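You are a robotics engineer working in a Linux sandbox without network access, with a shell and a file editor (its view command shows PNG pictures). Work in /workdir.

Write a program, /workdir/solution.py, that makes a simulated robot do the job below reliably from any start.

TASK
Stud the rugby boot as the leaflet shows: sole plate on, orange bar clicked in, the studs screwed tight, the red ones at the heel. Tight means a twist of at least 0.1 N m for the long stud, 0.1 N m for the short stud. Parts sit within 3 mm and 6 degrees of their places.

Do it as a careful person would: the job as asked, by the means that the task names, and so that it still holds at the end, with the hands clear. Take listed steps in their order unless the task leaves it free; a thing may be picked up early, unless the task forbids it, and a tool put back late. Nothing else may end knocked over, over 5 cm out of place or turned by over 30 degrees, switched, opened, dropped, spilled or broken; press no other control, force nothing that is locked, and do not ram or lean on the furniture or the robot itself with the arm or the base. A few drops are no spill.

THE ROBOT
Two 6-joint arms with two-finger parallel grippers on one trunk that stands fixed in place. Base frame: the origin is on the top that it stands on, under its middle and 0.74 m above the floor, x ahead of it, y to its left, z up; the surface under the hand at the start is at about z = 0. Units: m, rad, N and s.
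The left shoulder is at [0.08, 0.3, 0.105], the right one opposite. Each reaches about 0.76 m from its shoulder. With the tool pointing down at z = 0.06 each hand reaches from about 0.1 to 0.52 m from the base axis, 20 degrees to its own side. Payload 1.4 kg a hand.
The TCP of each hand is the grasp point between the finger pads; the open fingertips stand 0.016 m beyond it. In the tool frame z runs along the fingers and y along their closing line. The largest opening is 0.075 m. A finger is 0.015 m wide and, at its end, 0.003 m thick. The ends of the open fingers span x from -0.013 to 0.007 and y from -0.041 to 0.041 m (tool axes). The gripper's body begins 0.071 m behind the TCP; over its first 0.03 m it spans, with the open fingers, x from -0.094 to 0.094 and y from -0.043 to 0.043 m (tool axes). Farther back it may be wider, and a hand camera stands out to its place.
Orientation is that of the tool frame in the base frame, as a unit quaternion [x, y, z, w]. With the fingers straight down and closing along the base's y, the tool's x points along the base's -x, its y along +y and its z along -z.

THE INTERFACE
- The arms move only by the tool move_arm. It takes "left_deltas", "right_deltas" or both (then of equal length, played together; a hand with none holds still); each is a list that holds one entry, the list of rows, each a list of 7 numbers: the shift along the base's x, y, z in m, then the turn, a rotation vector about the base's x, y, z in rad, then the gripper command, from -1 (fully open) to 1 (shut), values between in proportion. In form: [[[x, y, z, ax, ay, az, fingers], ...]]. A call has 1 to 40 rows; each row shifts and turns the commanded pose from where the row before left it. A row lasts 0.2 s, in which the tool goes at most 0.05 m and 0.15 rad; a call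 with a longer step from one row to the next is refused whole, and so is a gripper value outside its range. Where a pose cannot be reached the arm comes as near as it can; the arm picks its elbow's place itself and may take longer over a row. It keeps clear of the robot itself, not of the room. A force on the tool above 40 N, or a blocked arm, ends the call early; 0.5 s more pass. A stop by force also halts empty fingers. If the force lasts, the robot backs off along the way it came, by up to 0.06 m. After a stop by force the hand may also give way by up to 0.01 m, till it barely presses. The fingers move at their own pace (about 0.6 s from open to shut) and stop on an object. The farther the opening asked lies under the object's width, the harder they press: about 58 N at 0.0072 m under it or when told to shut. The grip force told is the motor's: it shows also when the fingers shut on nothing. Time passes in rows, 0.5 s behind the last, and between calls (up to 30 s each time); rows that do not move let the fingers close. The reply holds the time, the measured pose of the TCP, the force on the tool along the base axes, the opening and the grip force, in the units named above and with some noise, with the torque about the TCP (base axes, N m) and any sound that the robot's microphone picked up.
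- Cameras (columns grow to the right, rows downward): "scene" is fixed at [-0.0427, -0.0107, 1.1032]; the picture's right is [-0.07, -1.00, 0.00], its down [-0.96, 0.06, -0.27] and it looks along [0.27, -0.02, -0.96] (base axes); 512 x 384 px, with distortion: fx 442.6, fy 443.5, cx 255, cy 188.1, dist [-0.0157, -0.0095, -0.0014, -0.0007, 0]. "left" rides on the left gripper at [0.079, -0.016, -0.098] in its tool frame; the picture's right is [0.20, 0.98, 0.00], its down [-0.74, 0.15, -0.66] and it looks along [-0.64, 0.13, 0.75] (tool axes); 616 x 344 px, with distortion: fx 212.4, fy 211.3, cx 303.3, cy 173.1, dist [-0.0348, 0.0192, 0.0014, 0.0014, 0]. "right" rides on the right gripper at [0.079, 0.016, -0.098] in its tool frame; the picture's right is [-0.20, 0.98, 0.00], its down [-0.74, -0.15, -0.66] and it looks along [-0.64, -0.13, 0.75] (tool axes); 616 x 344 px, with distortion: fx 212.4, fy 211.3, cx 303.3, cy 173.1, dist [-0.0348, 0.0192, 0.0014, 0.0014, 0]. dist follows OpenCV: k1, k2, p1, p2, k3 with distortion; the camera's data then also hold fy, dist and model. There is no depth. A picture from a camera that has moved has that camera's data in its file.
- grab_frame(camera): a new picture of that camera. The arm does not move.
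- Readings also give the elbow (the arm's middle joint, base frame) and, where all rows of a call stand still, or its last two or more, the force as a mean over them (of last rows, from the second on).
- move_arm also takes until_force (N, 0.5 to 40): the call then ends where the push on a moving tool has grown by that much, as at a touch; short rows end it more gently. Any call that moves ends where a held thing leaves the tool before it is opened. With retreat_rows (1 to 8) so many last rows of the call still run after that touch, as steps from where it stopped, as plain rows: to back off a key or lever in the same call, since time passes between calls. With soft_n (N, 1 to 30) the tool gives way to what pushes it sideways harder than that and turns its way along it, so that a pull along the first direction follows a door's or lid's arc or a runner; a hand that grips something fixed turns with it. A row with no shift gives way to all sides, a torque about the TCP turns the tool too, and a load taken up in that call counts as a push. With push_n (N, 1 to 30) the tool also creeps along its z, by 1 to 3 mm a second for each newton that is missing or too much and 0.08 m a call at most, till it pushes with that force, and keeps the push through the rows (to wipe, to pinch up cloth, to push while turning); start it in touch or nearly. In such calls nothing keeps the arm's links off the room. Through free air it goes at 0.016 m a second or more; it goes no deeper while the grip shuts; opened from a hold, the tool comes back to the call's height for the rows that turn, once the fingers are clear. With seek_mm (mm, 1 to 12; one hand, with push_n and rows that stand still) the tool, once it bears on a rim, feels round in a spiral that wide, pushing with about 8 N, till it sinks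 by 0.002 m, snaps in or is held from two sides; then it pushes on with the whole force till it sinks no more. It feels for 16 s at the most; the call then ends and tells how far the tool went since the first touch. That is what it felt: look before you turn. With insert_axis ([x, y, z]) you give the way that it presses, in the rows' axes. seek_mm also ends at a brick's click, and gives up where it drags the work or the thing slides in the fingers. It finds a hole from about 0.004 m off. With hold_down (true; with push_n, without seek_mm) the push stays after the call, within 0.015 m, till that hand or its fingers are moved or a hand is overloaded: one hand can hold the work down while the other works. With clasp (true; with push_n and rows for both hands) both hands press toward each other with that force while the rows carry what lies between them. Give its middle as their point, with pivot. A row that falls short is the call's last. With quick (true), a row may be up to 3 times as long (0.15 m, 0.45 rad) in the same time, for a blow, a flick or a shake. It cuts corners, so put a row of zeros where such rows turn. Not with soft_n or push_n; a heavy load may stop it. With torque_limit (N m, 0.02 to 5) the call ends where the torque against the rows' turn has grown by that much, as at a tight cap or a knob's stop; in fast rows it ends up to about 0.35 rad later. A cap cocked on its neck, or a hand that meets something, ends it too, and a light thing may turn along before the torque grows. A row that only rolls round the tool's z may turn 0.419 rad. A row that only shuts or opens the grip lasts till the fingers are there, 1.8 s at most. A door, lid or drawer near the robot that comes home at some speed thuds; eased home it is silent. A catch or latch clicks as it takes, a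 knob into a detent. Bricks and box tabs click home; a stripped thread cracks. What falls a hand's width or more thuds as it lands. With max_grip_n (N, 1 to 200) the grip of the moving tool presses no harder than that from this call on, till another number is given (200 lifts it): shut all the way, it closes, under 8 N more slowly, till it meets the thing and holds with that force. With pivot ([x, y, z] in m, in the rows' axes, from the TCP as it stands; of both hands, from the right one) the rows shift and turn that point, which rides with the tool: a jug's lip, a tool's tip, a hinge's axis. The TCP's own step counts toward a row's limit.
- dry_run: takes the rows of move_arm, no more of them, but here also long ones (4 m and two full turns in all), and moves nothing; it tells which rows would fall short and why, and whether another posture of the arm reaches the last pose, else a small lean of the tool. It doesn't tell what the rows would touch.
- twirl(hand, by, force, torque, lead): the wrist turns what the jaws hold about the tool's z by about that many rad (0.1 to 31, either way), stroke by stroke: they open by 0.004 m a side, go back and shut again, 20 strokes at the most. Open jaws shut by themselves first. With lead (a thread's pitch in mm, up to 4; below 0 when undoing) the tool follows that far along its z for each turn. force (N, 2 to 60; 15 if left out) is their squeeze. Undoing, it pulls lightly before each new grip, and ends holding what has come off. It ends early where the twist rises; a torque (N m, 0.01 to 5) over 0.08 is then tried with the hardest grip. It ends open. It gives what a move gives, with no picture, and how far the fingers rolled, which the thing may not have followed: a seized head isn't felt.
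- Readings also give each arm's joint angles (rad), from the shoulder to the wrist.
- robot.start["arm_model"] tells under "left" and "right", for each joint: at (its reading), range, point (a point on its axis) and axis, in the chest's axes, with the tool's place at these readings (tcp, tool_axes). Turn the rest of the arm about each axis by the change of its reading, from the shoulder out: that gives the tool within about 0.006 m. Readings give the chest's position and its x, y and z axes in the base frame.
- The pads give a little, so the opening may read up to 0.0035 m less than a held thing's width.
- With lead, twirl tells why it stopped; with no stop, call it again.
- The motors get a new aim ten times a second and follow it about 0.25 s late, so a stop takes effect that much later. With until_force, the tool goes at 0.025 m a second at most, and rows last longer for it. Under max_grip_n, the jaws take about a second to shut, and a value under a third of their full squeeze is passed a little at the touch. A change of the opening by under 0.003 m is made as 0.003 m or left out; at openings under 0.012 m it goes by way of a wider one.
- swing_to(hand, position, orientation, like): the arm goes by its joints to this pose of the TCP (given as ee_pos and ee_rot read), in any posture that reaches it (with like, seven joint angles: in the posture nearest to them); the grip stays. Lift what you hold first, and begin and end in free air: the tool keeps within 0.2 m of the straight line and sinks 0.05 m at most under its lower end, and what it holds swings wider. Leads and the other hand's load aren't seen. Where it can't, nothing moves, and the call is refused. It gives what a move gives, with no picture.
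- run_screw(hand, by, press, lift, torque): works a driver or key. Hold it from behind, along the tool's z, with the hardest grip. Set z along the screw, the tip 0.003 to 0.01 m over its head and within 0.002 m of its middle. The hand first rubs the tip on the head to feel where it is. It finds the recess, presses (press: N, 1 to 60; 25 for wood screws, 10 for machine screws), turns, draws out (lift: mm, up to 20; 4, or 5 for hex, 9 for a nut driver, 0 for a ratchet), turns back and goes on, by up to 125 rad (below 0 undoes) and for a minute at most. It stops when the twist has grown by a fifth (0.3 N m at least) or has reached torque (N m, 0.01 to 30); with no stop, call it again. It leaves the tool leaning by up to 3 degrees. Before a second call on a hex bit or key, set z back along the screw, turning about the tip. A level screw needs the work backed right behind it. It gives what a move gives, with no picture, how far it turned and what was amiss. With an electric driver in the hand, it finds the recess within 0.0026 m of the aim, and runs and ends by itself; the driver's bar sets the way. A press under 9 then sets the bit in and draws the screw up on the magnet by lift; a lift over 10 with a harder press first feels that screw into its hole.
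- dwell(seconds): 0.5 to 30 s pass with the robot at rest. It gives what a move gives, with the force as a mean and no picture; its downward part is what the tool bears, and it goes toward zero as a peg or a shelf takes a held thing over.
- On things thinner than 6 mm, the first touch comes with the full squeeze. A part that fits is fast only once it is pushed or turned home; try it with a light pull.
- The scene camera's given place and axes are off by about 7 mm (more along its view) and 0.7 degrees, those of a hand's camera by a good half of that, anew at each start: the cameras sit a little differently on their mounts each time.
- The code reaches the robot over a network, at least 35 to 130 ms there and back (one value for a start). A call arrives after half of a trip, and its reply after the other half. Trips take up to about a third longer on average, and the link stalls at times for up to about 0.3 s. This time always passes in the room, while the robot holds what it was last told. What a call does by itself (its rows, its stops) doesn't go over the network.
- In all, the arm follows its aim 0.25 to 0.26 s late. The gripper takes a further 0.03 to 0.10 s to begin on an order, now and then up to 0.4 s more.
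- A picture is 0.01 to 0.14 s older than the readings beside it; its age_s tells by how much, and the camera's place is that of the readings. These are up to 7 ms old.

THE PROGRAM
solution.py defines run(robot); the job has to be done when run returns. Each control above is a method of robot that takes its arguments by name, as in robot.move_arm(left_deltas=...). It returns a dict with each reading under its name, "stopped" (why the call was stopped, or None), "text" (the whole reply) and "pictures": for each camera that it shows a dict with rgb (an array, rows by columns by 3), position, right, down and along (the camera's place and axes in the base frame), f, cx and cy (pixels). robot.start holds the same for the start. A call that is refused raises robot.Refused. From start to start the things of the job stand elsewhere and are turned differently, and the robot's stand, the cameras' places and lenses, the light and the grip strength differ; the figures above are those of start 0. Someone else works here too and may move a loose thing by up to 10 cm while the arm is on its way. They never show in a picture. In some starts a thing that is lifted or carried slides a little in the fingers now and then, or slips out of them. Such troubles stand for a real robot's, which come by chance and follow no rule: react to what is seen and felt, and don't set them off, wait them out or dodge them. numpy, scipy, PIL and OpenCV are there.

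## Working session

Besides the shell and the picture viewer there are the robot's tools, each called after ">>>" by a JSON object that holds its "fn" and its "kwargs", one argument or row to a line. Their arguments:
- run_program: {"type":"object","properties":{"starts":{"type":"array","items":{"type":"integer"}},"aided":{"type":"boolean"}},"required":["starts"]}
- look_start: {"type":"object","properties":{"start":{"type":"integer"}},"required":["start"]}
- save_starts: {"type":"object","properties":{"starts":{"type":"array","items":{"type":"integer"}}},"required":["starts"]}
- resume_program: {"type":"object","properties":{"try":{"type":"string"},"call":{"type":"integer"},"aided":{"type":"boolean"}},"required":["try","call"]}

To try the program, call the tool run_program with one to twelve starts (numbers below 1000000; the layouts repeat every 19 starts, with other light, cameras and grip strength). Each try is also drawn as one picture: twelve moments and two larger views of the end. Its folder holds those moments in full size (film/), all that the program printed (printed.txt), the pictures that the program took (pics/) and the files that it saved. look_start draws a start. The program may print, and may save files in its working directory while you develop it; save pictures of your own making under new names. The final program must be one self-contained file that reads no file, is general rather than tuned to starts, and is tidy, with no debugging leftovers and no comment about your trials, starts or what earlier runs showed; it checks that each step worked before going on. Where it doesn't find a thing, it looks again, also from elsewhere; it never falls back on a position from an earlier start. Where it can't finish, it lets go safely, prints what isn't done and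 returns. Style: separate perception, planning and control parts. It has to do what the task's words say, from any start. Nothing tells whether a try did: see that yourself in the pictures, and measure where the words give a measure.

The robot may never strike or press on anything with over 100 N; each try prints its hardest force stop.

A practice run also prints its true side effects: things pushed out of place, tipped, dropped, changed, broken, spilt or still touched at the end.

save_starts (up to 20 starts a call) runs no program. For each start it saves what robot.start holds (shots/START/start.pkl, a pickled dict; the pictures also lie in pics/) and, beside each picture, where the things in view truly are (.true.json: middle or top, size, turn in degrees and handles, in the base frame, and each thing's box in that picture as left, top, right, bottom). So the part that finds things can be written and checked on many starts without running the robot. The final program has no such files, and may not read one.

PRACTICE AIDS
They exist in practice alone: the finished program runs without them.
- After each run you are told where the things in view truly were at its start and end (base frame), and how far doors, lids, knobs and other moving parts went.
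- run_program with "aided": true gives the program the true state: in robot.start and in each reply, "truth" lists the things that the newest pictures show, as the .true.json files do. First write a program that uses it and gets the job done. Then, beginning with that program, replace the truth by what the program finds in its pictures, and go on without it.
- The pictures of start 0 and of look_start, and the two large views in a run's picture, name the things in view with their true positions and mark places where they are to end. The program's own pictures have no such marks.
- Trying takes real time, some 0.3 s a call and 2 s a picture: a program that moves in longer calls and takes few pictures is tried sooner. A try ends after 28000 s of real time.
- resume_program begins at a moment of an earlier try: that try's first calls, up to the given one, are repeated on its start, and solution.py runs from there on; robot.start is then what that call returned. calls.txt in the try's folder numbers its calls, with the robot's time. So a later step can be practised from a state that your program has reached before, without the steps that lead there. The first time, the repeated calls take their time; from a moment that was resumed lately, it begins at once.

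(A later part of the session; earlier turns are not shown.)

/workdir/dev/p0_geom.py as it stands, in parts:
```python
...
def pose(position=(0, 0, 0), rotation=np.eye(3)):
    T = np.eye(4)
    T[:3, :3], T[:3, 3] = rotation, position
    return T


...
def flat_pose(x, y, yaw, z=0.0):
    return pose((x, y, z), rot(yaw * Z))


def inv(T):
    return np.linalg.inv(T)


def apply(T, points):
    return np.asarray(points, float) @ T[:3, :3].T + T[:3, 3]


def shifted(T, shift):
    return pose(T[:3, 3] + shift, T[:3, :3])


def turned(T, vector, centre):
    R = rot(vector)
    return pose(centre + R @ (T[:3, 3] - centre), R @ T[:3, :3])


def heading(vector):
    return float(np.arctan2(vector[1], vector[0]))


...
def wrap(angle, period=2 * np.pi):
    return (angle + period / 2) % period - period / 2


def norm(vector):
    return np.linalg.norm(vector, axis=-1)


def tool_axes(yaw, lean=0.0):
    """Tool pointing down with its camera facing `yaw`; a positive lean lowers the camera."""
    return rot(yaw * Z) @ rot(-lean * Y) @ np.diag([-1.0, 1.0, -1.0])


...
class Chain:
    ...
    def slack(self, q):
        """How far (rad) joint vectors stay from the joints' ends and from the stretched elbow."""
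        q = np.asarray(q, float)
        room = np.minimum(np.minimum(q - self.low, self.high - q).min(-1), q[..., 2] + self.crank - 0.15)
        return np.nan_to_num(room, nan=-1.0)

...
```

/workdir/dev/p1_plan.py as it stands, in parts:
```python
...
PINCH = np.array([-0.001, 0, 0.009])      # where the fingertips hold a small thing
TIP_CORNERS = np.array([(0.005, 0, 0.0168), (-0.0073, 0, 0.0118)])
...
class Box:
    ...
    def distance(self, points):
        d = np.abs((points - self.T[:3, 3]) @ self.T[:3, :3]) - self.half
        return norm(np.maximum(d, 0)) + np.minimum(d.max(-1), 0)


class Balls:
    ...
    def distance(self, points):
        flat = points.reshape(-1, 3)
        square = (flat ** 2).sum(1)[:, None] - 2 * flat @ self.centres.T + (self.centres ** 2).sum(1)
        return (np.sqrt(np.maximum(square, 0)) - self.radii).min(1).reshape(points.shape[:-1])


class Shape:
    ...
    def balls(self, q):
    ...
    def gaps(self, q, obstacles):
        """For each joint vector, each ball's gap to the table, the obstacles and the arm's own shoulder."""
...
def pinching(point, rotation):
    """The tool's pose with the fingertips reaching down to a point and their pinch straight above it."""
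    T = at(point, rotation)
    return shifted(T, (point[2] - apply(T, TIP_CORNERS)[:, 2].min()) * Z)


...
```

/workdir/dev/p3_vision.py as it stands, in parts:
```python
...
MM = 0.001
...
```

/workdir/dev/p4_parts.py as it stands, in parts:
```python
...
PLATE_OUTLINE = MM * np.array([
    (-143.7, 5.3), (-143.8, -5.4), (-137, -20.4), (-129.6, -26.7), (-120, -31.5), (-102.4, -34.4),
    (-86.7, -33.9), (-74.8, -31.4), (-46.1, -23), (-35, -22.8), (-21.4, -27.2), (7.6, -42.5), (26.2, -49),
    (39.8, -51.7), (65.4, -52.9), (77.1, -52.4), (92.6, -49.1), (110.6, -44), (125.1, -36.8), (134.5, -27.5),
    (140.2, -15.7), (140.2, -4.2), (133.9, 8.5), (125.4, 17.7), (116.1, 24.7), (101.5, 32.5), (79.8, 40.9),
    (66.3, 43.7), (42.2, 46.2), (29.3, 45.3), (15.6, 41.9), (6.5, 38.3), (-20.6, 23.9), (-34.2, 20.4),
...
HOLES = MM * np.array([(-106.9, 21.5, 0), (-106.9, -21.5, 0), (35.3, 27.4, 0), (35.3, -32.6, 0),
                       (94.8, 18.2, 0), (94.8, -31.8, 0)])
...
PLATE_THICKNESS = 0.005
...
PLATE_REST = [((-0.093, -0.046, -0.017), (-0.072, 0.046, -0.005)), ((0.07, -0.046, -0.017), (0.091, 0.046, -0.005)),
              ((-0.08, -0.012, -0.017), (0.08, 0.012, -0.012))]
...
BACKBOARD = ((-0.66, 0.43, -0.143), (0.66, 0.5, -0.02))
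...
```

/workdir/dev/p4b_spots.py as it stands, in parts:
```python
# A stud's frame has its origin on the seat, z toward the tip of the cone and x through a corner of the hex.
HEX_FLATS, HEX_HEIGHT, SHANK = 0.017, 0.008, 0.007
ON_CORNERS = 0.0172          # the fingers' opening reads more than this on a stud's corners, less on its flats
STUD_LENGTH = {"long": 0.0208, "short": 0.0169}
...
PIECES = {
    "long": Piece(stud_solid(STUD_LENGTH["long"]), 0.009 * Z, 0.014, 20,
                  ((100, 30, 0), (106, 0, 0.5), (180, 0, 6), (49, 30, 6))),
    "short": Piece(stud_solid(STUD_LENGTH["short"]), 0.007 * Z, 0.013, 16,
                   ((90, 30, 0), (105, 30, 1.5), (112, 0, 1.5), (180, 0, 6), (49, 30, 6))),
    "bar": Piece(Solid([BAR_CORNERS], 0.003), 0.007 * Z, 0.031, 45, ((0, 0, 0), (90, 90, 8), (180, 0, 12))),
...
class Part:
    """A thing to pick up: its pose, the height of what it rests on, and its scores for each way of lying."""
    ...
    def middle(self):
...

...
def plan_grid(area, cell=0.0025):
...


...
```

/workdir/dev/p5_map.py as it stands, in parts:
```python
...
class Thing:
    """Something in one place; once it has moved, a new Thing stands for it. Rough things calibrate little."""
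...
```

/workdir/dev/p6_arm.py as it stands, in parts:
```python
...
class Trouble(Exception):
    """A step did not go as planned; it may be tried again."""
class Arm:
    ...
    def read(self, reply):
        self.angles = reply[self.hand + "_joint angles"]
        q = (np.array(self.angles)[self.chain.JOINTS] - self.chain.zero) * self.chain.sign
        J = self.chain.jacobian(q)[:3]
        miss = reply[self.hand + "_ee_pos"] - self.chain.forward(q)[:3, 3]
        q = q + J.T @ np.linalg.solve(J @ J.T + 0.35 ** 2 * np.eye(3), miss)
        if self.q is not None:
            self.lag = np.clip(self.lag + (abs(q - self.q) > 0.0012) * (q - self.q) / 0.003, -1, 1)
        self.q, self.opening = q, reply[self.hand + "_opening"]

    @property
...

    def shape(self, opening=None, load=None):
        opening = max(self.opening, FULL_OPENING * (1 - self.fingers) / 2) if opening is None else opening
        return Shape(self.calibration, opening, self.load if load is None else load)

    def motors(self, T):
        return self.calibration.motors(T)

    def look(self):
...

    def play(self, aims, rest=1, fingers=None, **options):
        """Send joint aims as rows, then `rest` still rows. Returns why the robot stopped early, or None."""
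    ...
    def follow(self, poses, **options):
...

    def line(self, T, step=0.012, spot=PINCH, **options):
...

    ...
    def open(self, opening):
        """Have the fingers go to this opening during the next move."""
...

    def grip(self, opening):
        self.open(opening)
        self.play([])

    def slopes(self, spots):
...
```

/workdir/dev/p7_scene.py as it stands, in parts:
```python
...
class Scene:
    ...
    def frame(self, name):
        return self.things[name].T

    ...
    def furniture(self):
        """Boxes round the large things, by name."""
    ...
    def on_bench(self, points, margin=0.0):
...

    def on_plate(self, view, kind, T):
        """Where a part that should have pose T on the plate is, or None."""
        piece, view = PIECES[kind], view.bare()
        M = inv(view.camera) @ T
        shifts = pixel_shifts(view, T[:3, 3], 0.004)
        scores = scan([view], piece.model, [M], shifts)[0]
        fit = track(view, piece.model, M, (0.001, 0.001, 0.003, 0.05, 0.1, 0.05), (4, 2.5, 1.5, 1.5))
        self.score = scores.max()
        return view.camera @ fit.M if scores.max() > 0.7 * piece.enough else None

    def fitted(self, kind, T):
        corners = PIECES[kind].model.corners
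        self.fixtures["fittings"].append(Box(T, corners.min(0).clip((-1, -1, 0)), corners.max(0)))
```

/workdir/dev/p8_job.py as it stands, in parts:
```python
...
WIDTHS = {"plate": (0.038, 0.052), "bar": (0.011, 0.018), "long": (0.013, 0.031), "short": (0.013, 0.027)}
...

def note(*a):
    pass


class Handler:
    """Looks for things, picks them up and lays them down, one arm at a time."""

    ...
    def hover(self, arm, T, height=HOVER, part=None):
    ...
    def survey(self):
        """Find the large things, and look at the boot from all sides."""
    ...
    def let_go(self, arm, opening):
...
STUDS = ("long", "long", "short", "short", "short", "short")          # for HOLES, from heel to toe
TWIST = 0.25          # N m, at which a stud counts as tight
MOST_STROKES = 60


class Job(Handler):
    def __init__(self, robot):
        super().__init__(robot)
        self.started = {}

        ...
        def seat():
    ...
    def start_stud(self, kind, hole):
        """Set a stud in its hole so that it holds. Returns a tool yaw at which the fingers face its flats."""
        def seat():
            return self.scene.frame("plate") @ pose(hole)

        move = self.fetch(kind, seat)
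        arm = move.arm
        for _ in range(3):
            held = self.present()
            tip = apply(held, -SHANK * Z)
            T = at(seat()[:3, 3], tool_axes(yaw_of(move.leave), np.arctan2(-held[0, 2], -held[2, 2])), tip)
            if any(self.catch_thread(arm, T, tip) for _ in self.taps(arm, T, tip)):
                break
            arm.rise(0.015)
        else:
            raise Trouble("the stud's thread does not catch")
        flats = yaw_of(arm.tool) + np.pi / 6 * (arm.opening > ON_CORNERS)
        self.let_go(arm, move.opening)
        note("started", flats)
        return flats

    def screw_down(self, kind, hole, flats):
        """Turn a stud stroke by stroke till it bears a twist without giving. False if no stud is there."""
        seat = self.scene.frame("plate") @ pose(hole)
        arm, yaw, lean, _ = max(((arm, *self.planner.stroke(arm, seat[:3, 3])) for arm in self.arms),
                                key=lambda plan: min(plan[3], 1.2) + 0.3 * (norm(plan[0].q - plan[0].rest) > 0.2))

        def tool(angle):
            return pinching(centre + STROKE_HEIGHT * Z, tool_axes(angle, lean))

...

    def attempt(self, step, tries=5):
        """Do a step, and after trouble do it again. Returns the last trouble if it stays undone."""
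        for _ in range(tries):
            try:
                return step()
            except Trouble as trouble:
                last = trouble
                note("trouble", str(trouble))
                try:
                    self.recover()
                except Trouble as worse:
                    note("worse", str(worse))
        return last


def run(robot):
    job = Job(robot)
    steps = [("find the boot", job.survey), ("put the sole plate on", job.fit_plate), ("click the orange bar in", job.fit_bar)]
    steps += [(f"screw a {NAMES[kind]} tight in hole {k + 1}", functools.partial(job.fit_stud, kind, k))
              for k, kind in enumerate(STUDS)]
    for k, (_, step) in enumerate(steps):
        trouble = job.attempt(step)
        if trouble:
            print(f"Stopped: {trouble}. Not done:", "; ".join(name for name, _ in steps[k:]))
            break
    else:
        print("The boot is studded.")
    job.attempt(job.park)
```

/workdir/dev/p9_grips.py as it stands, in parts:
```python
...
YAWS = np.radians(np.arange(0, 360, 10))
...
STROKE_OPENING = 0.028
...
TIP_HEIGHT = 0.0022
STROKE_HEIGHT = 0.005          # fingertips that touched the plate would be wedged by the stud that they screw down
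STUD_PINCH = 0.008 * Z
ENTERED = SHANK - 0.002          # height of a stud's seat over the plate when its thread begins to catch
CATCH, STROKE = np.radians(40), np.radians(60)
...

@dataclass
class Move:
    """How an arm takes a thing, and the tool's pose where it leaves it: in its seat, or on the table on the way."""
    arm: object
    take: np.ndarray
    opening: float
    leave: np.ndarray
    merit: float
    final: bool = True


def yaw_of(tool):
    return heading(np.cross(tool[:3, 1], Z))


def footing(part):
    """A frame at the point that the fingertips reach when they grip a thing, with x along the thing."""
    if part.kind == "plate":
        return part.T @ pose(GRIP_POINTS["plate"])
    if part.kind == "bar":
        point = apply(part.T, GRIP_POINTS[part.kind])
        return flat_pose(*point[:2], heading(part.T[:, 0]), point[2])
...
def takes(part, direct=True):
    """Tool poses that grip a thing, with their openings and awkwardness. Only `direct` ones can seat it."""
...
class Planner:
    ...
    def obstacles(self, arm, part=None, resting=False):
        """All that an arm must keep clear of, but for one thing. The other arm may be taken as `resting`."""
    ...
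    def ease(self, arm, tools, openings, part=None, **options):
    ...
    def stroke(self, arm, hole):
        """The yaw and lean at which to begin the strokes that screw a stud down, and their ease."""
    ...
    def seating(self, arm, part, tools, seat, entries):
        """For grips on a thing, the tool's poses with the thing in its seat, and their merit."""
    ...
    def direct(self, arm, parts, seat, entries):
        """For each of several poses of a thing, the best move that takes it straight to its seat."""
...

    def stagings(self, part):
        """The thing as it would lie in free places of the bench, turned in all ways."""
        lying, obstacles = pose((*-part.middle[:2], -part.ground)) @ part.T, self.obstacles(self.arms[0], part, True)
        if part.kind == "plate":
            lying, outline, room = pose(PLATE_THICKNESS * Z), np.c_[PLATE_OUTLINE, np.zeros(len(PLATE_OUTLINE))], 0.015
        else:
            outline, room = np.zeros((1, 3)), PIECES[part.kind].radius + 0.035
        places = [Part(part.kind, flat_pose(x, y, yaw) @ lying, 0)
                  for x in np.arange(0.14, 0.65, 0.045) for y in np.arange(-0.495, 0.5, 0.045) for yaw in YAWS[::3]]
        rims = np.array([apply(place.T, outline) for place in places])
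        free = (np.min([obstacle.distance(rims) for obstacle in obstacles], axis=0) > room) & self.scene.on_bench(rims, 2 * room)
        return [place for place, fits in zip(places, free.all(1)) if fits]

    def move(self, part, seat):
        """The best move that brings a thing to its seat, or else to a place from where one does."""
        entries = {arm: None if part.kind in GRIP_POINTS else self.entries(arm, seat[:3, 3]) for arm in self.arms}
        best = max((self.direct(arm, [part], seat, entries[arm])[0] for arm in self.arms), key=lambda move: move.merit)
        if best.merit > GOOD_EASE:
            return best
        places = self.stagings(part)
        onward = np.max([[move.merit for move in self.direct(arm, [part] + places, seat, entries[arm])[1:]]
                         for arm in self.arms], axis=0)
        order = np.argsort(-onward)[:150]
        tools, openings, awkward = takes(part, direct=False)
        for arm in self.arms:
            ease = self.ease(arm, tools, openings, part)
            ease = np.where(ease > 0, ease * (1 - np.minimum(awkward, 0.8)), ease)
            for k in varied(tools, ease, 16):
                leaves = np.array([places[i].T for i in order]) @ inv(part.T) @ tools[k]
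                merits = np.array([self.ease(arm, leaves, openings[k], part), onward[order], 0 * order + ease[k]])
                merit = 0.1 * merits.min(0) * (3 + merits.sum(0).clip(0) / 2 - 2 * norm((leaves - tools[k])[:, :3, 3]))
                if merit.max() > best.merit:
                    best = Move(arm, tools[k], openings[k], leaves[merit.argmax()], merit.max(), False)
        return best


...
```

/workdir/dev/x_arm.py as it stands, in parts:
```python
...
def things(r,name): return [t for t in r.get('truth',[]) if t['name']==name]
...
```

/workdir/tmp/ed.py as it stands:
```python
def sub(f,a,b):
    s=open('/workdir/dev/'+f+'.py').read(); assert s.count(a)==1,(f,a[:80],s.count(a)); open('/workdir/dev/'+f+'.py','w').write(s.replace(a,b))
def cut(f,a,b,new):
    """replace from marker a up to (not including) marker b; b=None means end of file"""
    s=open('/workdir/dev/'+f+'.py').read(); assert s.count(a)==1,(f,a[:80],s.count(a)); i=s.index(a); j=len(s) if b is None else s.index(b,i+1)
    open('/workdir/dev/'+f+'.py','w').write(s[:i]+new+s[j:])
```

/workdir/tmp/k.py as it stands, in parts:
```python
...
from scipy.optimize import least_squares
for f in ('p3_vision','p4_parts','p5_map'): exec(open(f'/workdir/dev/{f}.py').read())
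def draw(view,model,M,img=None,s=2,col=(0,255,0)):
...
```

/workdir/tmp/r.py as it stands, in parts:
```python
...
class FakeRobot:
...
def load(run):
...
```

```bash
cd /workdir; cat > tmp/fr.py <<'EOF'
import pickle,sys,numpy as np
np.set_printoptions(precision=0,suppress=True,linewidth=200)
L=pickle.load(open(f'/workdir/runs/{sys.argv[1]}/log.pkl','rb')); t0,t1=map(float,sys.argv[2:4]); step=int(sys.argv[4]) if len(sys.argv)>4 else 1
P=[e for k,e in L if k=='play' and t0<=e['clock']<=t1]
I=lambda v: ' '.join('%4d'%round(x) for x in np.array(v)*1000)
for e in P[::step]: print(f"{e['clock']:.0f} {e['hand'][0]} {e['tag'][:6]:6} n{len(e['aims']):2d} dq {I(e['q']-e['q0'])} | aim-q {I(e['aim']-e['q'])} | fr {I(e['friction'])} | off {I(e['offset'])}")
EOF
python tmp/fr.py 039_start26 880 1110 7; python tmp/fr.py 039_start26 1110 1180
```

```text
880 l in han n 4 dq   -3   21    0  -12    1    2 | aim-q    3   19    1    1    2   -4 | fr    5   17   14   15   13    9 | off    1   -3    2  -11    3   -2
891 l turned n 1 dq    0    1    1    2    1   -2 | aim-q    1    1    2   -6    3   -2 | fr    5   13   14   19   14   10 | off    1   -1    2   -6    1   -2
907 l stroke n 9 dq -158   -4    7   -1  576 1068 | aim-q   -3   15  -17   17   11    6 | fr    4   18   15   15   12   11 | off    1   -6    5   -5   -2   -5
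926 l ready  n 9 dq  161    5   -3    2 -579 -1066 | aim-q    7   18  -21   24  -19  -29 | fr    4   18   17   16   12   13 | off    2   -1    1   -2   -2   -5
949 l stroke n 9 dq -160    5    3    0  574 1063 | aim-q   -4   18  -25   22   13   10 | fr    4   20   19   17   12   14 | off    1    0    0   -1   -1   -4
967 l ready  n 9 dq  156   -9   16  -17 -572 -1058 | aim-q    6   18  -26   32  -17  -30 | fr    4   18   19   16   12   14 | off    1   -4   -1    3   -1   -4
990 l stroke n 9 dq -157   -3    1   -2  571 1063 | aim-q   -3   17  -25   24    8    8 | fr    4   19   21   17   12   13 | off    1   -3   -3    5   -2   -5
1014 l ready  n 9 dq  161    0    3   -7 -574 -1060 | aim-q    5   24  -36   35  -17  -29 | fr    5   19   22   17   14   15 | off    0   -2   -5    5    1   -2
1038 l stroke n 9 dq -156   -6   -2    0  569 1060 | aim-q   -3   19  -29   26   15   12 | fr    3   21   25   19   12   12 | off    3    0   -9    8   -2   -6
1059 l ready  n 1 dq    1   -6   -2    4    3   28 | aim-q   -1  -21   -6    5   -1    4 | fr    6   20   24   20   15   15 | off   -1   -2   -7    9    2   -2
1083 l ready  n 9 dq  159    7   -5    5 -576 -1070 | aim-q    3   14  -34   28  -12  -17 | fr    6   19   24   19   15   15 | off   -1   -2   -8    8    2   -3
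1109 l stroke n 9 dq -160    1   -2    5  578 1065 | aim-q   -6   16  -31   30   14   14 | fr    6   22   26   22   14   15 | off   -1    2  -10   13    1   -2
1116 l ready  n16 dq  159   -3    7   -7 -571 -1068 | aim-q    6   17  -38   37  -20  -21 | fr    6   20   25   21   14   16 | off   -1   -1   -9   11    1   -2
1119 l stroke n 9 dq -156   -2   -4    2  569 1070 | aim-q   -8   15  -32   32   16   12 | fr    6   20   25   21   14   16 | off   -1   -1   -9   11    1   -2
1124 l ready  n16 dq  158   -2    6   -7 -576 -1069 | aim-q    4   18  -39   42  -13  -22 | fr    6   19   24   21   14   15 | off   -1   -2   -8   11    1   -2
1128 l stroke n 9 dq -159   -5    6   -2  578 1062 | aim-q   -7   21  -43   41   15   18 | fr    6   19   24   21   14   15 | off   -1   -2   -8   11    1   -2
1128 l ready  n 1 dq    0   -8   -6  -15    2   19 | aim-q   -1  -18   -6    2   -1    4 | fr    6   20   27   23   14   17 | off   -1   -1  -12   14    1    0
1130 l ready  n 1 dq    0   12    4   28    0  -12 | aim-q   -1   14  -16   31    1  -13 | fr    6   19   27   20   14   13 | off   -1    0  -12   18    1   -5
1130 l ready  n 1 dq    0  -15   -2  -23    0   14 | aim-q   -2  -13  -10    6    1    5 | fr    6   18   27   19   14   12 | off   -1   -2  -12   15    1   -3
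1135 l ready  n16 dq  153  -14  -16   18 -548 -1018 | aim-q    0    0    0    0    0    0 | fr    6   16   27   16   14   11 | off    0    0    0    0    0    0
1136 l troubl n 0 dq    1   -2    0    2    0    2 | aim-q   -1    2    0   -2    0   -2 | fr    6   16   27   16   14   11 | off    0    0    0    0    0    0
1138 l troubl n 5 dq    3   41 -214  166    0    0 | aim-q    4   17  -21   19    0  -12 | fr    6   16   27   16   14   11 | off    0    0    0    0    0    0
1142 l troubl n16 dq 1127 -618  169  168  268  476 | aim-q   13  -13    5   22   -1   -9 | fr    5   17   25   17   14   12 | off   -1    0    2    1    0   -2
1146 l troubl n16 dq -1224  591  -83 -271   64  126 | aim-q   -7   17  -23   -2    8   -2 | fr    8   16   22   18   10    9 | off    2    1   -3    3   -5   -7
1149 l standi n 7 dq   -2  -27  202 -145    0   -4 | aim-q   -9  -20   14  -13   10  -14 | fr    8   16   21   14   11    8 | off    2    1   -3    7   -4   -9
1150 l ready  n 1 dq    1   -7    0  -20    0   13 | aim-q    0  -19   -4   -2   -2   -3 | fr    9   17   20   16   12    7 | off    1   -1   -4    5   -2   -8
1151 l ready  n 1 dq    1  -10   24   -1   -1    5 | aim-q   -1  -17    1    9   -1   -2 | fr    9   17   20   14   12    7 | off    1   -1   -4    8   -2   -9
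1152 l ready  n 1 dq    2   -4    0   -7    0    0 | aim-q   -1  -21  -10  -14   -2   -9 | fr    9   17   16   14   12    7 | off    1   -1  -10    8   -2   -9
1154 l ready  n 6 dq  102   75  -94  118 -362 -674 | aim-q    4    8  -24   17  -15  -30 | fr    9   18   16   16   12    7 | off    1   -2  -10    5   -2   -9
1157 l stroke n 9 dq -166  -14    7   -7  576 1049 | aim-q   -6   19  -28   20   12    7 | fr    9   18   16   16   12    7 | off    1   -2  -10    5   -2   -9
1159 l ready  n 9 dq   50  -59   31  -48 -148 -267 | aim-q    0    0    0    0    0    0 | fr    8   19   17   16   13    9 | off    0    0    0    0    0    0
1160 l troubl n 0 dq    1    0   -1    3    2    7 | aim-q   -1    0    1   -3   -2   -7 | fr    8   19   17   16   13    9 | off    0    0    0    0    0    0
1162 l troubl n 5 dq    6   44 -205  166    0    7 | aim-q    3   14  -16   16    0  -17 | fr    8   19   17   16   13    9 | off    0    0    0    0    0    0
1166 l troubl n16 dq 1229 -597  110  211 -133 -262 | aim-q   14   -8    4   20  -25  -33 | fr    7   17   17   16   13   11 | off   -2   -2    0    0    0   -3
1170 l troubl n16 dq -1227  595  -65 -264   80  145 | aim-q   -6   21  -25   -7    0  -16 | fr    9   15   13   17   16   15 | off    1    2   -4    2   -4   -8
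1172 l standi n 7 dq   -2  -24  194 -158  -15  -21 | aim-q   -6  -15    2  -10  -19  -26 | fr    9   16   15   15   13   11 | off    2    4   -7    5   -9  -13
1173 l ready  n 1 dq    6   -6   -1   -7    1  -12 | aim-q   -3  -16   -8   -9   -8  -22 | fr    9   16   14   15   12   12 | off    2    3   -9    5   -8  -14
1176 l ready  n 6 dq  104   52  -62   89 -371 -642 | aim-q    4   19  -29   30  -12  -41 | fr    9   17   14   14   12   11 | off    2    2   -9    5   -8  -13
1179 l stroke n 9 dq -162    6  -14   21  583 1057 | aim-q  -10   10  -12    6    7   -5 | fr    9   17   14   14   12   11 | off    2    2   -9    5   -8  -13
```

```bash
cd /workdir; cat > tmp/e.py <<'EOF'
exec(open('/workdir/tmp/ed.py').read())
sub('p6_arm','''        self.q, self.opening = q, reply[self.hand + "_opening"]
''','''        self.q, self.opening, self.twist = q, reply[self.hand + "_opening"], reply[self.hand + "_wrist_torque"][2]
''')
sub('p6_arm','''        self.open(opening)
        self.play([])
''','''        self.open(opening)
        self.play([], max_grip_n=200)
''')
sub('p6_arm','''    def grip(self, opening):
''','''    def grip(self, opening):
        """Set the fingers now, with all their strength."""
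''')
sub('p9_grips','''STROKE_HEIGHT = 0.005          # fingertips that touched the plate would be wedged by the stud that they screw down
''','''STROKE_HEIGHT = 0.0035          # lower, they are wedged between stud and plate; higher, they slide off the hex
''')
sub('p4_parts','''HEX_FLATS, HEX_HEIGHT, SHANK = 0.017, 0.008, 0.007
''','''HEX_FLATS, HEX_HEIGHT, SHANK, PITCH = 0.017, 0.008, 0.007, 0.0008
''')
sub('p9_grips','''def yaw_of(tool):''','''@dataclass
class Screwing:
    """A stud in its hole: a tool yaw at which the fingers face its flats, and how far it has been turned."""
    kind: str
    hole: np.ndarray
    flats: float
    turned: float = 0.0

    @property
    def height(self):
        return max(ENTERED - PITCH * self.turned / (2 * np.pi), 0)

    def tool(self, centre, yaw, lean):
        return pinching(centre + (STROKE_HEIGHT + 0.5 * self.height) * Z, tool_axes(yaw, lean))

    def facing(self, yaw):
        """The yaw that faces two flats and leaves most of a stroke that may begin at `yaw`."""
        return yaw + 0.1 - (yaw + 0.1 - self.flats) % STROKE


def yaw_of(tool):''')
sub('p8_job','''        """Set a stud in its hole so that it holds. Returns a tool yaw at which the fingers face its flats."""''','''        """Set a stud in its hole so that it holds."""''')
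sub('p8_job','''        flats = yaw_of(arm.tool) + np.pi / 6 * (arm.opening > ON_CORNERS)
        self.let_go(arm, move.opening)
        note("started", flats)
        return flats
''','''        self.screwing = Screwing(kind, hole, arm.facing())
        self.let_go(arm, move.opening)
        note("started")
''')
sub('p6_arm','''    def shape(self, opening=None''','''    def facing(self):
        """A yaw at which the fingers face the flats of the stud that they grip."""
        return yaw_of(self.tool) + np.pi / 6 * (self.opening > ON_CORNERS)

    def shape(self, opening=None''')
sub('p8_job','self.started = {}','self.screwing = None')
sub('p8_job','''MOST_STROKES = 60
''','''STROKE_GRIP = 25          # N
MOST_STROKES = 80
''')
cut('p8_job','    def screw_down(self','    def attempt(self','''    def stroke(self, arm, stud, turn, last):
        """Grip a stud and turn it as far as the yaw `last`. Returns whether it is tight."""
        first = yaw_of(arm.tool)
        stopped = arm.follow(turn(last, 0.14 if stud.height > 0.001 else 0.07), touching=True, grip=0,
                             torque_limit=TWIST, max_grip_n=STROKE_GRIP)
        note("stroke", int(round(stud.turned / STROKE)), apply(arm.tool, PINCH) - apply(turn(yaw_of(arm.tool), 1)[-1], PINCH), arm.opening, wrap(yaw_of(arm.tool) - last), bool(stopped))
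        if arm.opening < WIDTHS[stud.kind][0]:
            stud.misses += 1
            raise Trouble("the fingers missed the stud")
        tight = stopped and (arm.follow(turn(yaw_of(arm.tool) - 0.2, 0.03), touching=True, torque_limit=0.8 * TWIST)
                             or arm.twist > 1.6 * TWIST)
        if stopped:
            note("tight", bool(tight), wrap(first - yaw_of(arm.tool)))
        stud.flats, stud.turned = arm.facing(), stud.turned + wrap(first - yaw_of(arm.tool))
        return tight

    def screw_down(self, stud):
        """Turn a stud stroke by stroke till it bears a twist without giving."""
        centre = apply(self.scene.frame("plate"), stud.hole)
        arm, yaw, lean, _ = max(((arm, *self.planner.stroke(arm, centre)) for arm in self.arms),
                                key=lambda plan: min(plan[3], 1.2) + 0.3 * (norm(plan[0].q - plan[0].rest) > 0.2))

        def turn(last, step):
            first = yaw_of(arm.tool)
            angles = first + np.linspace(0, wrap(last - first), int(abs(wrap(last - first)) / step) + 2)[1:]
            return np.array([stud.tool(centre, angle, lean) for angle in angles])

        arm.open(STROKE_OPENING)
        self.hover(arm, stud.tool(centre, stud.facing(yaw), lean))
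        self.look(arm)
        centre = apply(self.scene.frame("plate"), stud.hole)
        ready = stud.tool(centre, stud.facing(yaw), lean)
        arm.line(shifted(ready, 0.006 * Z), 0.006)
        arm.line(ready, 0.003)
        friction, patience = arm.friction, 1
        for _ in range(MOST_STROKES):
            miss = apply(arm.tool, PINCH) - apply(stud.tool(centre, yaw_of(arm.tool), lean), PINCH)
            note("ready", int(round(stud.turned / STROKE)), miss)
            if norm(miss / (0.003, 0.003, 0.0018)) > patience:
                arm.follow(turn(yaw - STROKE, 0.14), touching=True)
                patience += 0.2
            elif self.stroke(arm, stud, turn, yaw - STROKE):
                break
            else:
                patience = 1
            arm.follow(turn(stud.facing(yaw), 0.14), grip=STROKE_OPENING)
        else:
            raise Trouble("the stud does not get tight")
        arm.friction, arm.offset = friction, np.zeros(6)
        self.scene.fitted(stud.kind, self.scene.frame("plate") @ pose(stud.hole))
        AFTER(self, arm, stud, centre, yaw, lean, turn)
        self.let_go(arm, STROKE_OPENING)

    def fit_stud(self, kind, hole):
        """A stud that the fingers keep missing before they have turned it much has left its hole."""
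        stud = self.screwing
        if stud is None or stud.hole is not hole or (stud.misses > 1 and stud.turned < 2 * STROKE):
            self.start_stud(kind, hole)
        self.screw_down(self.screwing)

''')
sub('p9_grips','''    turned: float = 0.0
''','''    turned: float = 0.0
    misses: int = 0
''')
sub('p9_grips','''a tool yaw at which the fingers face its flats, and how far it has been turned."""''','''a yaw at which the fingers face its flats, how far they have turned it, and how often missed it."""''')
sub('p8_job','''functools.partial(job.fit_stud, kind, k))
              for k, kind in enumerate(STUDS)]''','''functools.partial(job.fit_stud, kind, hole))
              for k, (kind, hole) in enumerate(zip(STUDS, HOLES))]''')
sub('p8_job','''def note(*a):
    pass
''','''def note(*a):
    pass


AFTER = note
''')
cut('p7_scene','    def on_plate(self','    def fitted(self','')
EOF
python tmp/e.py; cat > dev/y5.py <<'EOF'
def AFTER(job,arm,stud,centre,yaw,lean,turn):
    y=yaw_of(arm.tool); out=[]
    def T(h,a=None): return pinching(centre+h*Z,tool_axes(y if a is None else a,lean))
    def tip(): return (apply(arm.tool,TIP_CORNERS)[:,2].min()-centre[2])*1000
    def ty():
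        t=min([t for t in SPY.truth if 'stud' in t['name']],key=lambda t:norm(t['centre']-centre)); return t['yaw']
    arm.follow(np.array([T(0.0035)]),grip=STROKE_OPENING)
    arm.line(T(-0.005),0.002,touching=True); print('floor %.1f'%tip(),'lean %.2f'%lean)
    for h in (2,4,5,6,7,8):
        for F in (25,200):
            arm.line(T(0.025)); arm.line(T(0.006+h*MM),0.006); arm.line(T(h*MM),0.003); a=tip()
            arm.open(0)
            try: s=arm.play([],2,max_grip_n=F); s=s or arm.follow(np.array([T(h*MM,y-0.03),T(h*MM,y-0.06)]),touching=True)
            except Trouble as e: s='X'
            out.append('%d:%.1f>%.1f%s'%(F,a,tip(),' POP' if arm.opening<0.012 else ''))
            arm.grip(STROKE_OPENING)
    print(*out,sep=' | ')
    arm.line(T(0.025)); arm.line(T(0.009),0.006); arm.line(T(0.003),0.003); arm.open(0); arm.play([],2,max_grip_n=25); out=[]
    for k in range(1,9):
        try: arm.follow(np.array([T(0.003,y-0.09*k+d) for d in (0.06,0.03,0)]),touching=True)
        except Trouble as e: out.append(str(e)[:40]); break
        out.append('%.2f/%.1f/%.0f%s'%(arm.twist,arm.opening*1000,ty(),' '+arm.robot.last['text'].split('heard')[1][:20] if 'heard' in arm.robot.last['text'] else ''))
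    print(*out)
def work(robot):
    job=Job(robot); robot.tag='survey'; job.survey()
    if job.attempt(job.fit_plate,2): return
    hole=HOLES[2+int(abs(robot.start['left_ee_pos'][2])*1e4)%4]
    print(job.attempt(lambda: job.fit_stud('short',hole),3))
EOF
./mk dev/y5.py
```

```text
Traceback (most recent call last):
  File "/workdir/tmp/e.py", line 17, in <module>
    sub('p4_parts','''HEX_FLATS, HEX_HEIGHT, SHANK = 0.017, 0.008, 0.007
    ~~~^^^^^^^^^^^^^^^^^^^^^^^^^^^^^^^^^^^^^^^^^^^^^^^^^^^^^^^^^^^^^^^^^
  File "<string>", line 2, in sub
AssertionError: ('p4_parts', 'HEX_FLATS, HEX_HEIGHT, SHANK = 0.017, 0.008, 0.007\n', 0)
```

```bash
cd /workdir; python - <<'EOF'
s=open('tmp/e.py').read()
i=s.index("sub('p4_parts'")
s="exec(open('/workdir/tmp/ed.py').read())\n"+s[i:].replace("sub('p4_parts'","sub('p4b_spots'")
open('tmp/e.py','w').write(s)
EOF
python tmp/e.py && ./mk dev/y5.py; python -m pyflakes solution.py 2>&1 | head
```

```text
python3.13: No module named pyflakes
```

View /workdir/runs/039_start21/film.png

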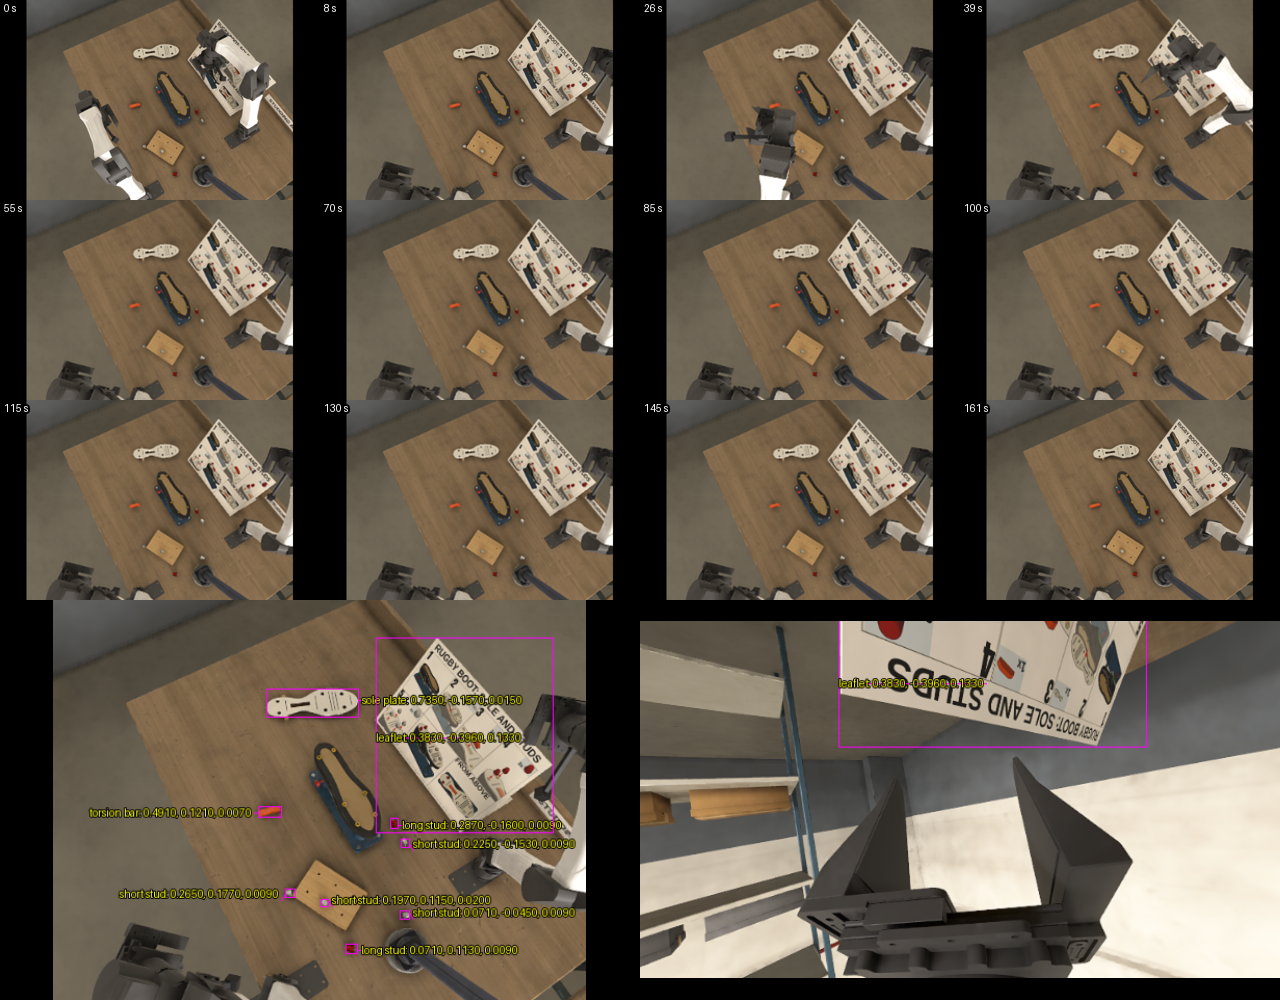

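```bash
cd /workdir; cat tmp/r.py; cat dev/z1.py; ls runs/039_start21/film runs/039_start21/pics | tr '\n' ' '
```

```text
# replay helpers: exec after building solution.py parts
import pickle,glob,sys,time,os
for f in open('/workdir/parts.txt').read().split(): exec(open('/workdir/'+f).read())
np.set_printoptions(precision=4, suppress=True, linewidth=170)
class FakeRobot:
    def __init__(s,start): s.start=start; s.pic=None
    def grab_frame(s,camera): return {'pictures':{camera:s.pic}}
def load(run):
    return pickle.load(open(f'/workdir/runs/{run}/log.pkl','rb'))
def replay(run):
    """yields (job, arm, entry) with arm state set for each view"""
    L=load(run)
    if 'pictures' not in L[0][1]: L[0][1]['pictures']=pickle.load(open('/workdir/shots/%d/start.pkl'%int(run.split('start')[1]),'rb'))['pictures']
    robot=FakeRobot(L[0][1]); job=Job(robot); arms={a.hand:a for a in job.arms}
    for kind,e in L[1:]:
        if kind=='play': arms[e['hand']].q=e['q']; arms[e['hand']].opening=e['opening']
        if kind=='view':
            a=arms.get(e['hand'])
            if a: a.q,a.lag,a.opening=e['q'],e['lag'],e['opening']
            p=dict(e['pic']); p['rgb']=cv2.imdecode(p['rgb'],1); robot.pic=p
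            yield job,a,e
def show(view,s=1):
    img=np.clip(255*(np.maximum(view.rgb,0)/255)**0.75,0,255).astype(np.uint8)
    return cv2.resize(img,None,fx=s,fy=s,interpolation=cv2.INTER_CUBIC)
def draw(view,model,M,img=None,s=2,col=(0,255,0)):
    if img is None: img=show(view,s)
    e=model.seen_from(inv(M)[:3,3]); p,a,_=edge_pixels(view,e,M)
    for u in p:
        if u[0]>0: cv2.circle(img,tuple(int(x) for x in ((u+0.5)*s-0.5)*16),12,col,-1,cv2.LINE_AA,4)
    return img
def grid(ims,cols,out='/workdir/tmp/a.png'):
    ims=list(ims)
    while len(ims)%cols: ims.append(ims[0]*0)
    cv2.imwrite(out,np.vstack([np.hstack(ims[i:i+cols]) for i in range(0,len(ims),cols)])[...,::-1])
def crop(img,c,r,size=200):
    s=size/(2*r); M=np.array([[s,0,size/2-s*c[0]],[0,s,size/2-s*c[1]]])
    return cv2.warpAffine(img,M,(size,size),flags=cv2.INTER_CUBIC)
def text(img,t,y=12,col=(255,255,0)): cv2.putText(img,t,(2,y),0,0.4,col,1,cv2.LINE_AA); return img
class DV(View):
    def __init__(s,d,early=False):
        s.__dict__.update({k:d[k] for k in('focal','centre','dist','truth','tag','hand')}); s._c=d['early'] if early else d['cam']
        s.rgb=cv2.GaussianBlur(cv2.imdecode(d['png'],1).astype(np.float32),(0,0),0.6); s.open=np.unpackbits(d['open'])[:d['shape'][0]*d['shape'][1]].reshape(d['shape']).astype(np.float32)
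    camera=property(lambda s:s._c)
def dataset(n):
    return pickle.load(open(glob.glob(f'/workdir/tmp/ds_*_start{n}.pkl')[0],'rb'))
def wire(v,img,P,col=(0,255,0),s=1):
    P=np.array(P); P=np.vstack([np.linspace(a,b,12) for a,b in zip(P,P[1:])]); p=v.pixels(P); p=p[p[:,0]>-900]
    cv2.polylines(img,[np.round(((p+.5)*s-.5)*16).astype(np.int32)],False,col,1,cv2.LINE_AA,4)
def views_of(run):
    """views with the calibration and things known at the following note"""
    L=load(run); job=Job(FakeRobot(L[0][1])); arms={a.hand:a for a in job.arms}; out=[]; pend=[]
    for k,e in L[1:]:
        if k=='view' and e['hand']:
            p=dict(e['pic']); p['rgb']=cv2.imdecode(p['rgb'],1); c=copy.copy(arms[e['hand']].calibration); c.values=e['values']
            v=View(p,c,e['q'],e['lag'],e['opening']); v.tag=e['tag']; v.truth=e['truth']; v.clock=e['clock']; v.hand=e['hand']; out.append(v); pend.append(v)
        if k=='note':
            for v in pend: v.things=e['things']; v.next=e
            pend=[]
    return out
def revive(robot,run,clock):
    L=pickle.load(open(f'/workdir/runs/{run}/log.pkl','rb')); now=robot.start
    robot.start={**L[0][1]}; job=Job(robot); robot.start=now; arms={a.hand:a for a in job.arms}; nxt=[]
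    for k,e in L[1:]:
        if e['clock']>clock+0.05:
            if k=='play': nxt.append(e)
            continue
        if k=='view' and e['hand']: arms[e['hand']].calibration.values=e['values']
        if k=='play': a=arms[e['hand']]; a.q,a.aim,a.offset,a.friction,a.opening=e['q'],e['aim'],e['offset'],e['friction'],e['opening']; a.fingers=1-2*a.opening/FULL_OPENING
        if k=='note':
            for n,T in e['things'].items(): job.scene.things[n]=Thing(n,T,[1e-4]*6)
    return job,nxt
def work(robot):
    job,nxt=revive(robot,'033_start11',574.8); arm=job.arms[0]; arm.open(STROKE_OPENING)
    arm.look(); e=nxt[0]; arm.open(0)
    for aims in (e['aims'][:1],e['aims'][1:4],e['aims'][4:6],e['aims'][6:]):
        r=arm.play(aims,torque_limit=TWIST); print(r,arm.opening,arm.tool[:3,3],robot.last['left_wrist_force'],robot.last['left_wrist_torque'],[(t['centre'],t['yaw'],t['tilt']) for t in robot.truth if t['name']=='short stud' and t['centre'][2]>0.1]); arm.look()
runs/039_start21/film: 00_0s.png 01_8s.png 02_26s.png 03_39s.png 04_55s.png 05_70s.png 06_85s.png 07_100s.png 08_115s.png 09_130s.png 10_145s.png 11_161s.png  runs/039_start21/pics: 000_left.json 000_left.png 000_right.json 000_right.png 000_scene.json 000_scene.png 004_scene.json 004_scene.png 006_left.json 006_left.png 009_left.json 009_left.png 011_left.json 011_left.png 014_left.json 014_left.png 018_right.json 018_right.png 021_right.json 021_right.png 023_right.json 023_right.png 026_right.json 026_right.png 031_right.json 031_right.png 033_right.json 033_right.png 038_left.json 038_left.png 040_left.json 040_left.png 045_right.json 045_right.png 052_right.json 052_right.png 059_right.json 059_right.png 065_right.json 065_right.png 072_right.json 072_right.png 
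```

```bash
cd /workdir; cat > tmp/u3.py <<'EOF'
exec(open('/workdir/tmp/u1.py').read().split("if __name__")[0])
def state(run,clock):
    L=load(run); job=Job(FakeRobot(L[0][1])); arms={a.hand:a for a in job.arms}; sc=job.scene; first=None
    for k,e in L[1:]:
        if e['clock']>clock+0.5: break
        if k=='view' and e['hand']: arms[e['hand']].calibration.values=e['values']
        if k=='play': a=arms[e['hand']]; a.q,a.opening=e['q'],e['opening']
        if k=='note':
            first=first or e
            for n,T in e['things'].items(): sc.things[n]=Thing(n,T,[1e-4]*6)
    sc.fixtures['rest']=[Box(first['things']['plate'],*e) for e in PLATE_REST]; sc.fixtures['board']=[Box(sc.frame('boot'),*BACKBOARD)]
    return job
def names(job): return [k for k,v in job.scene.furniture().items() if k!='plate' for b in v]+['balls']
if __name__=='__main__':
  job=state('039_start21',91); pl=job.planner; P=Part('plate',job.scene.frame('plate'),0.012); N=names(job)
  print('leaflet',job.scene.frame('leaflet'))
  tools,ops,awk=takes(P,False)
  for arm in job.arms:
    obs=pl.obstacles(arm,P,True); res=[]
    for T,op in zip(tools,ops):
        q=arm.motors(np.array([T,shifted(T,0.04*Z)])); sl=arm.chain.slack(q).min()
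        if sl<-0.1: continue
        sh=arm.shape(op,()); g=sh.gaps(q,obs); r=g/sh.margins; i,k=np.unravel_index(r.argmin(),r.shape); b=sh.balls(q)[i,k]; d=[o.distance(b[None])[0] for o in obs]
        print(arm.hand,T[:3,3],'yaw %.0f lean %.0f op %.0f slack %.2f gap %.1f ball %d/%d'%(np.degrees(yaw_of(T)),lean(T),op*1000,sl,g[i,k]*1000,k,len(sh.tool)),N[np.argmin(d)],q[0].round(2))
EOF
python tmp/u3.py
```

```text
leaflet [[-0.9995 -0.0051  0.0304  0.4383]
 [ 0.0285 -0.5307  0.8471 -0.2985]
 [ 0.0118  0.8475  0.5306  0.0093]
 [ 0.      0.      0.      1.    ]]
right [ 0.6795 -0.2077  0.028 ] yaw -21 lean 45 op 57 slack 0.17 gap 8.6 ball 28/47 boot [ 0.23  1.05  0.78  0.61 -0.41 -0.44]
right [ 0.679  -0.2076  0.0273] yaw -21 lean 50 op 57 slack 0.48 gap 7.7 ball 28/47 boot [ 0.25  0.96  0.99  0.4  -0.46 -0.42]
```

```bash
cd /workdir; cat > tmp/u4.py <<'EOF'
exec(open('/workdir/tmp/u3.py').read().split("\nif __name__")[0])
job=state('039_start21',91); pl=job.planner; sc=job.scene; P=Part('plate',sc.frame('plate'),0.012); N=names(job); seat=sc.frame('boot')
sc.spots={'bar':[np.array((0.491,0.121,0.01))],'long':[np.array(p) for p in ((0.287,-0.16,0.009),(0.071,0.113,0.009))],'short':[np.array(p) for p in ((0.265,0.177,0.009),(0.225,-0.153,0.009),(0.071,-0.045,0.009))]}
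print('boot',seat[:3,3],np.degrees(heading(seat[:,0])))
places=pl.stagings(P); print(len(places))
on=np.array([[m.merit for m in pl.direct(arm,[P]+places,seat,None)[1:]] for arm in job.arms])
tools,ops,awk=takes(P)
for arm in job.arms: print(arm.hand,'seat merit',pl.seating(arm,P,tools,seat,None)[1].round(1))
tools,ops,awk=takes(P,False); arm=job.arms[1]; e=pl.ease(arm,tools,ops,P); ks=np.flatnonzero(e>0); print(e[ks])
E=np.array([pl.ease(arm,np.array([p.T for p in places])@inv(P.T)@tools[k],ops[k],P) for k in ks]).max(0)
f=lambda i: print(places[i].T[:2,3],round(np.degrees(heading(places[i].T[:,0]))),'onward',on[:,i].round(2),'leave %.2f'%E[i])
for i in np.argsort(-on.max(0))[:8]: f(i)
print()
for i in np.argsort(-E)[:20]: f(i)
print()
for i in np.argsort(-np.minimum(E,on.max(0)))[:8]: f(i)
EOF
python tmp/u4.py
```

```text
boot [ 0.4005 -0.0713  0.1423] 179.86168780509414
58
left seat merit [-0.8 -0.9 -1.  -5.2 -5.7 -6.2 -6.8 -7.3 -7.8 -8.3 -8.9 -9.4 -9.9 -9.6 -9.  -8.5 -8.  -7.5 -3.6 -4.2 -4.7 -5.2 -5.7 -6.3 -6.8 -7.3 -7.8 -8.4 -8.9 -9.4 -9.9 -9.6 -9.
 -8.5  0.6  0.3]
right seat merit [-1.5 -1.7 -1.9 -2.2 -2.5 -2.8 -3.1 -3.5 -7.8 -8.3 -8.9 -9.4 -9.9 -9.6 -9.  -8.5 -8.  -7.5 -3.6 -4.2 -4.7 -5.2 -5.7 -6.3 -6.8 -7.3 -7.8 -8.4 -8.9 -1.2  1.   1.2  1.1
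  1.   1.   0.5]
[0.8324 0.751 ]
[ 0.455 -0.225] 180 onward [-7.    0.58] leave -2.06
[ 0.5   -0.225] 180 onward [-7.    0.58] leave -1.43
[ 0.59 -0.18] -150 onward [-7.    0.58] leave -5.76
[0.365 0.135] -60 onward [-4.87  0.53] leave 0.67
[0.59  0.135] 120 onward [ 0.48 -7.  ] leave -10.00
[0.635 0.135] 150 onward [ 0.48 -7.  ] leave -10.00
[0.635 0.225] 180 onward [ 0.48 -7.  ] leave -10.00
[0.635 0.18 ] 150 onward [ 0.48 -7.  ] leave -10.00

[0.59  0.135] -60 onward [-7. -7.] leave 0.67
[0.59  0.135] -90 onward [-7. -7.] leave 0.67
[0.365 0.135] -60 onward [-4.87  0.53] leave 0.67
[ 0.635 -0.045] -60 onward [-7. -7.] leave 0.67
[0.635 0.09 ] -90 onward [-7. -7.] leave -0.00
[0.635 0.09 ] -60 onward [-7. -7.] leave -0.02
[0.635 0.135] -60 onward [-7. -7.] leave -1.08
[ 0.5   -0.225] 180 onward [-7.    0.58] leave -1.43
[ 0.455 -0.225] 180 onward [-7.    0.58] leave -2.06
[ 0.545 -0.18 ] -150 onward [-7.    0.43] leave -2.56
[0.635 0.045] -90 onward [-7. -7.] leave -3.28
[ 0.635 -0.045] -90 onward [-7. -7.] leave -3.64
[0.635 0.045] -60 onward [-7. -7.] leave -3.99
[ 0.635 -0.   ] -90 onward [-7. -7.] leave -5.15
[ 0.455 -0.225] 0 onward [-7.  -6.4] leave -5.66
[ 0.59 -0.18] -150 onward [-7.    0.58] leave -5.76
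[ 0.41  -0.225] 0 onward [-7.   -6.25] leave -5.80
[ 0.365 -0.225] 0 onward [-7.   -6.05] leave -5.95
[ 0.32  -0.225] 0 onward [-7.   -5.79] leave -6.10
[0.5   0.225] 180 onward [ 0.48 -7.  ] leave -10.00

[0.365 0.135] -60 onward [-4.87  0.53] leave 0.67
[ 0.5   -0.225] 180 onward [-7.    0.58] leave -1.43
[ 0.455 -0.225] 180 onward [-7.    0.58] leave -2.06
[ 0.545 -0.18 ] -150 onward [-7.    0.43] leave -2.56
[ 0.59 -0.18] -150 onward [-7.    0.58] leave -5.76
[ 0.365 -0.225] 0 onward [-7.   -6.05] leave -5.95
[ 0.32  -0.225] 0 onward [-7.   -5.79] leave -6.10
[ 0.41  -0.225] 0 onward [-7.   -6.25] leave -5.80
```

```bash
cd /workdir; cat > tmp/e.py <<'EOF'
exec(open('/workdir/tmp/ed.py').read())
cut('p9_grips','    def stagings(self','    def move(self','''    def stagings(self, part):
        """The thing as it would lie in free places of the bench, turned in all ways."""
        obstacles, places = self.obstacles(self.arms[0], part, True), []
        if part.kind == "plate":
            lying, outline = pose(PLATE_THICKNESS * Z), np.c_[PLATE_OUTLINE, np.zeros(len(PLATE_OUTLINE))]
            room, cell, yaws = 0.015, 0.02, YAWS
        else:
            lying, outline = pose((*-part.middle[:2], -part.ground)) @ part.T, np.zeros((1, 3))
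            room, cell, yaws = PIECES[part.kind].radius + 0.035, 0.045, YAWS[::3]
        grid = plan_grid(((0.14, 0.65), (-0.495, 0.5)), cell).reshape(-1, 3)
        for yaw in yaws:
            rims = grid[:, None] + apply(flat_pose(0, 0, yaw) @ lying, outline)
            free = (np.min([obstacle.distance(rims) for obstacle in obstacles], axis=0) > room) & self.scene.on_bench(rims, 2 * room)
            places += [Part(part.kind, flat_pose(x, y, yaw) @ lying, 0) for x, y, _ in grid[free.all(1)]]
        return places

''')
sub('p9_grips','order = np.argsort(-onward)[:150]','order = np.argsort(-onward)[:600 if part.kind == "plate" else 150]')
EOF
python tmp/e.py; time python tmp/u4.py | tail -9; python tmp/u1.py 1 2 4 7 8 12 17 plate
```

```text
[0.36  0.145] -60 onward [-4.79  0.53] leave 0.67
[0.4   0.165] -100 onward [0.42 0.53] leave 0.22
[0.4   0.145] -100 onward [-0.03  0.56] leave 0.21
[0.38  0.145] -90 onward [-1.58  0.56] leave 0.21
[0.4   0.145] -90 onward [-1.36  0.53] leave 0.21
[0.36  0.165] -60 onward [-4.53  0.5 ] leave 0.21
[0.38  0.165] -80 onward [-2.41  0.53] leave 0.21
[0.38  0.145] -80 onward [-2.72  0.56] leave 0.21
 1 |p0 L0.2 -0>ST 9s
 2 |p0 R0.1 45>ST 4s 
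      plate [ 734. -160.] yawoff 91 roll 0.00 | slack 0.25 gap 3.4 ball 14[ 0.004 -0.03   0.014] obs 10/21 | slack 1.14 gap 1.9 ball 0[0.004 0.03  0.014] self/table
 4 |p0 L0.2 10>ST 7s
 7 |p0 L0.2 15>ST 6s
 8 |p0 L0.3 25>25 8s
12 |p0 L0.2 -5>ST 11s
17 |p0 L0.2 0>ST 9s
real	0m3.924s
user	0m7.376s
sys	0m0.271s
```

```bash
cd /workdir; ./mk dev/y5.py
```

```text
(no output)
```

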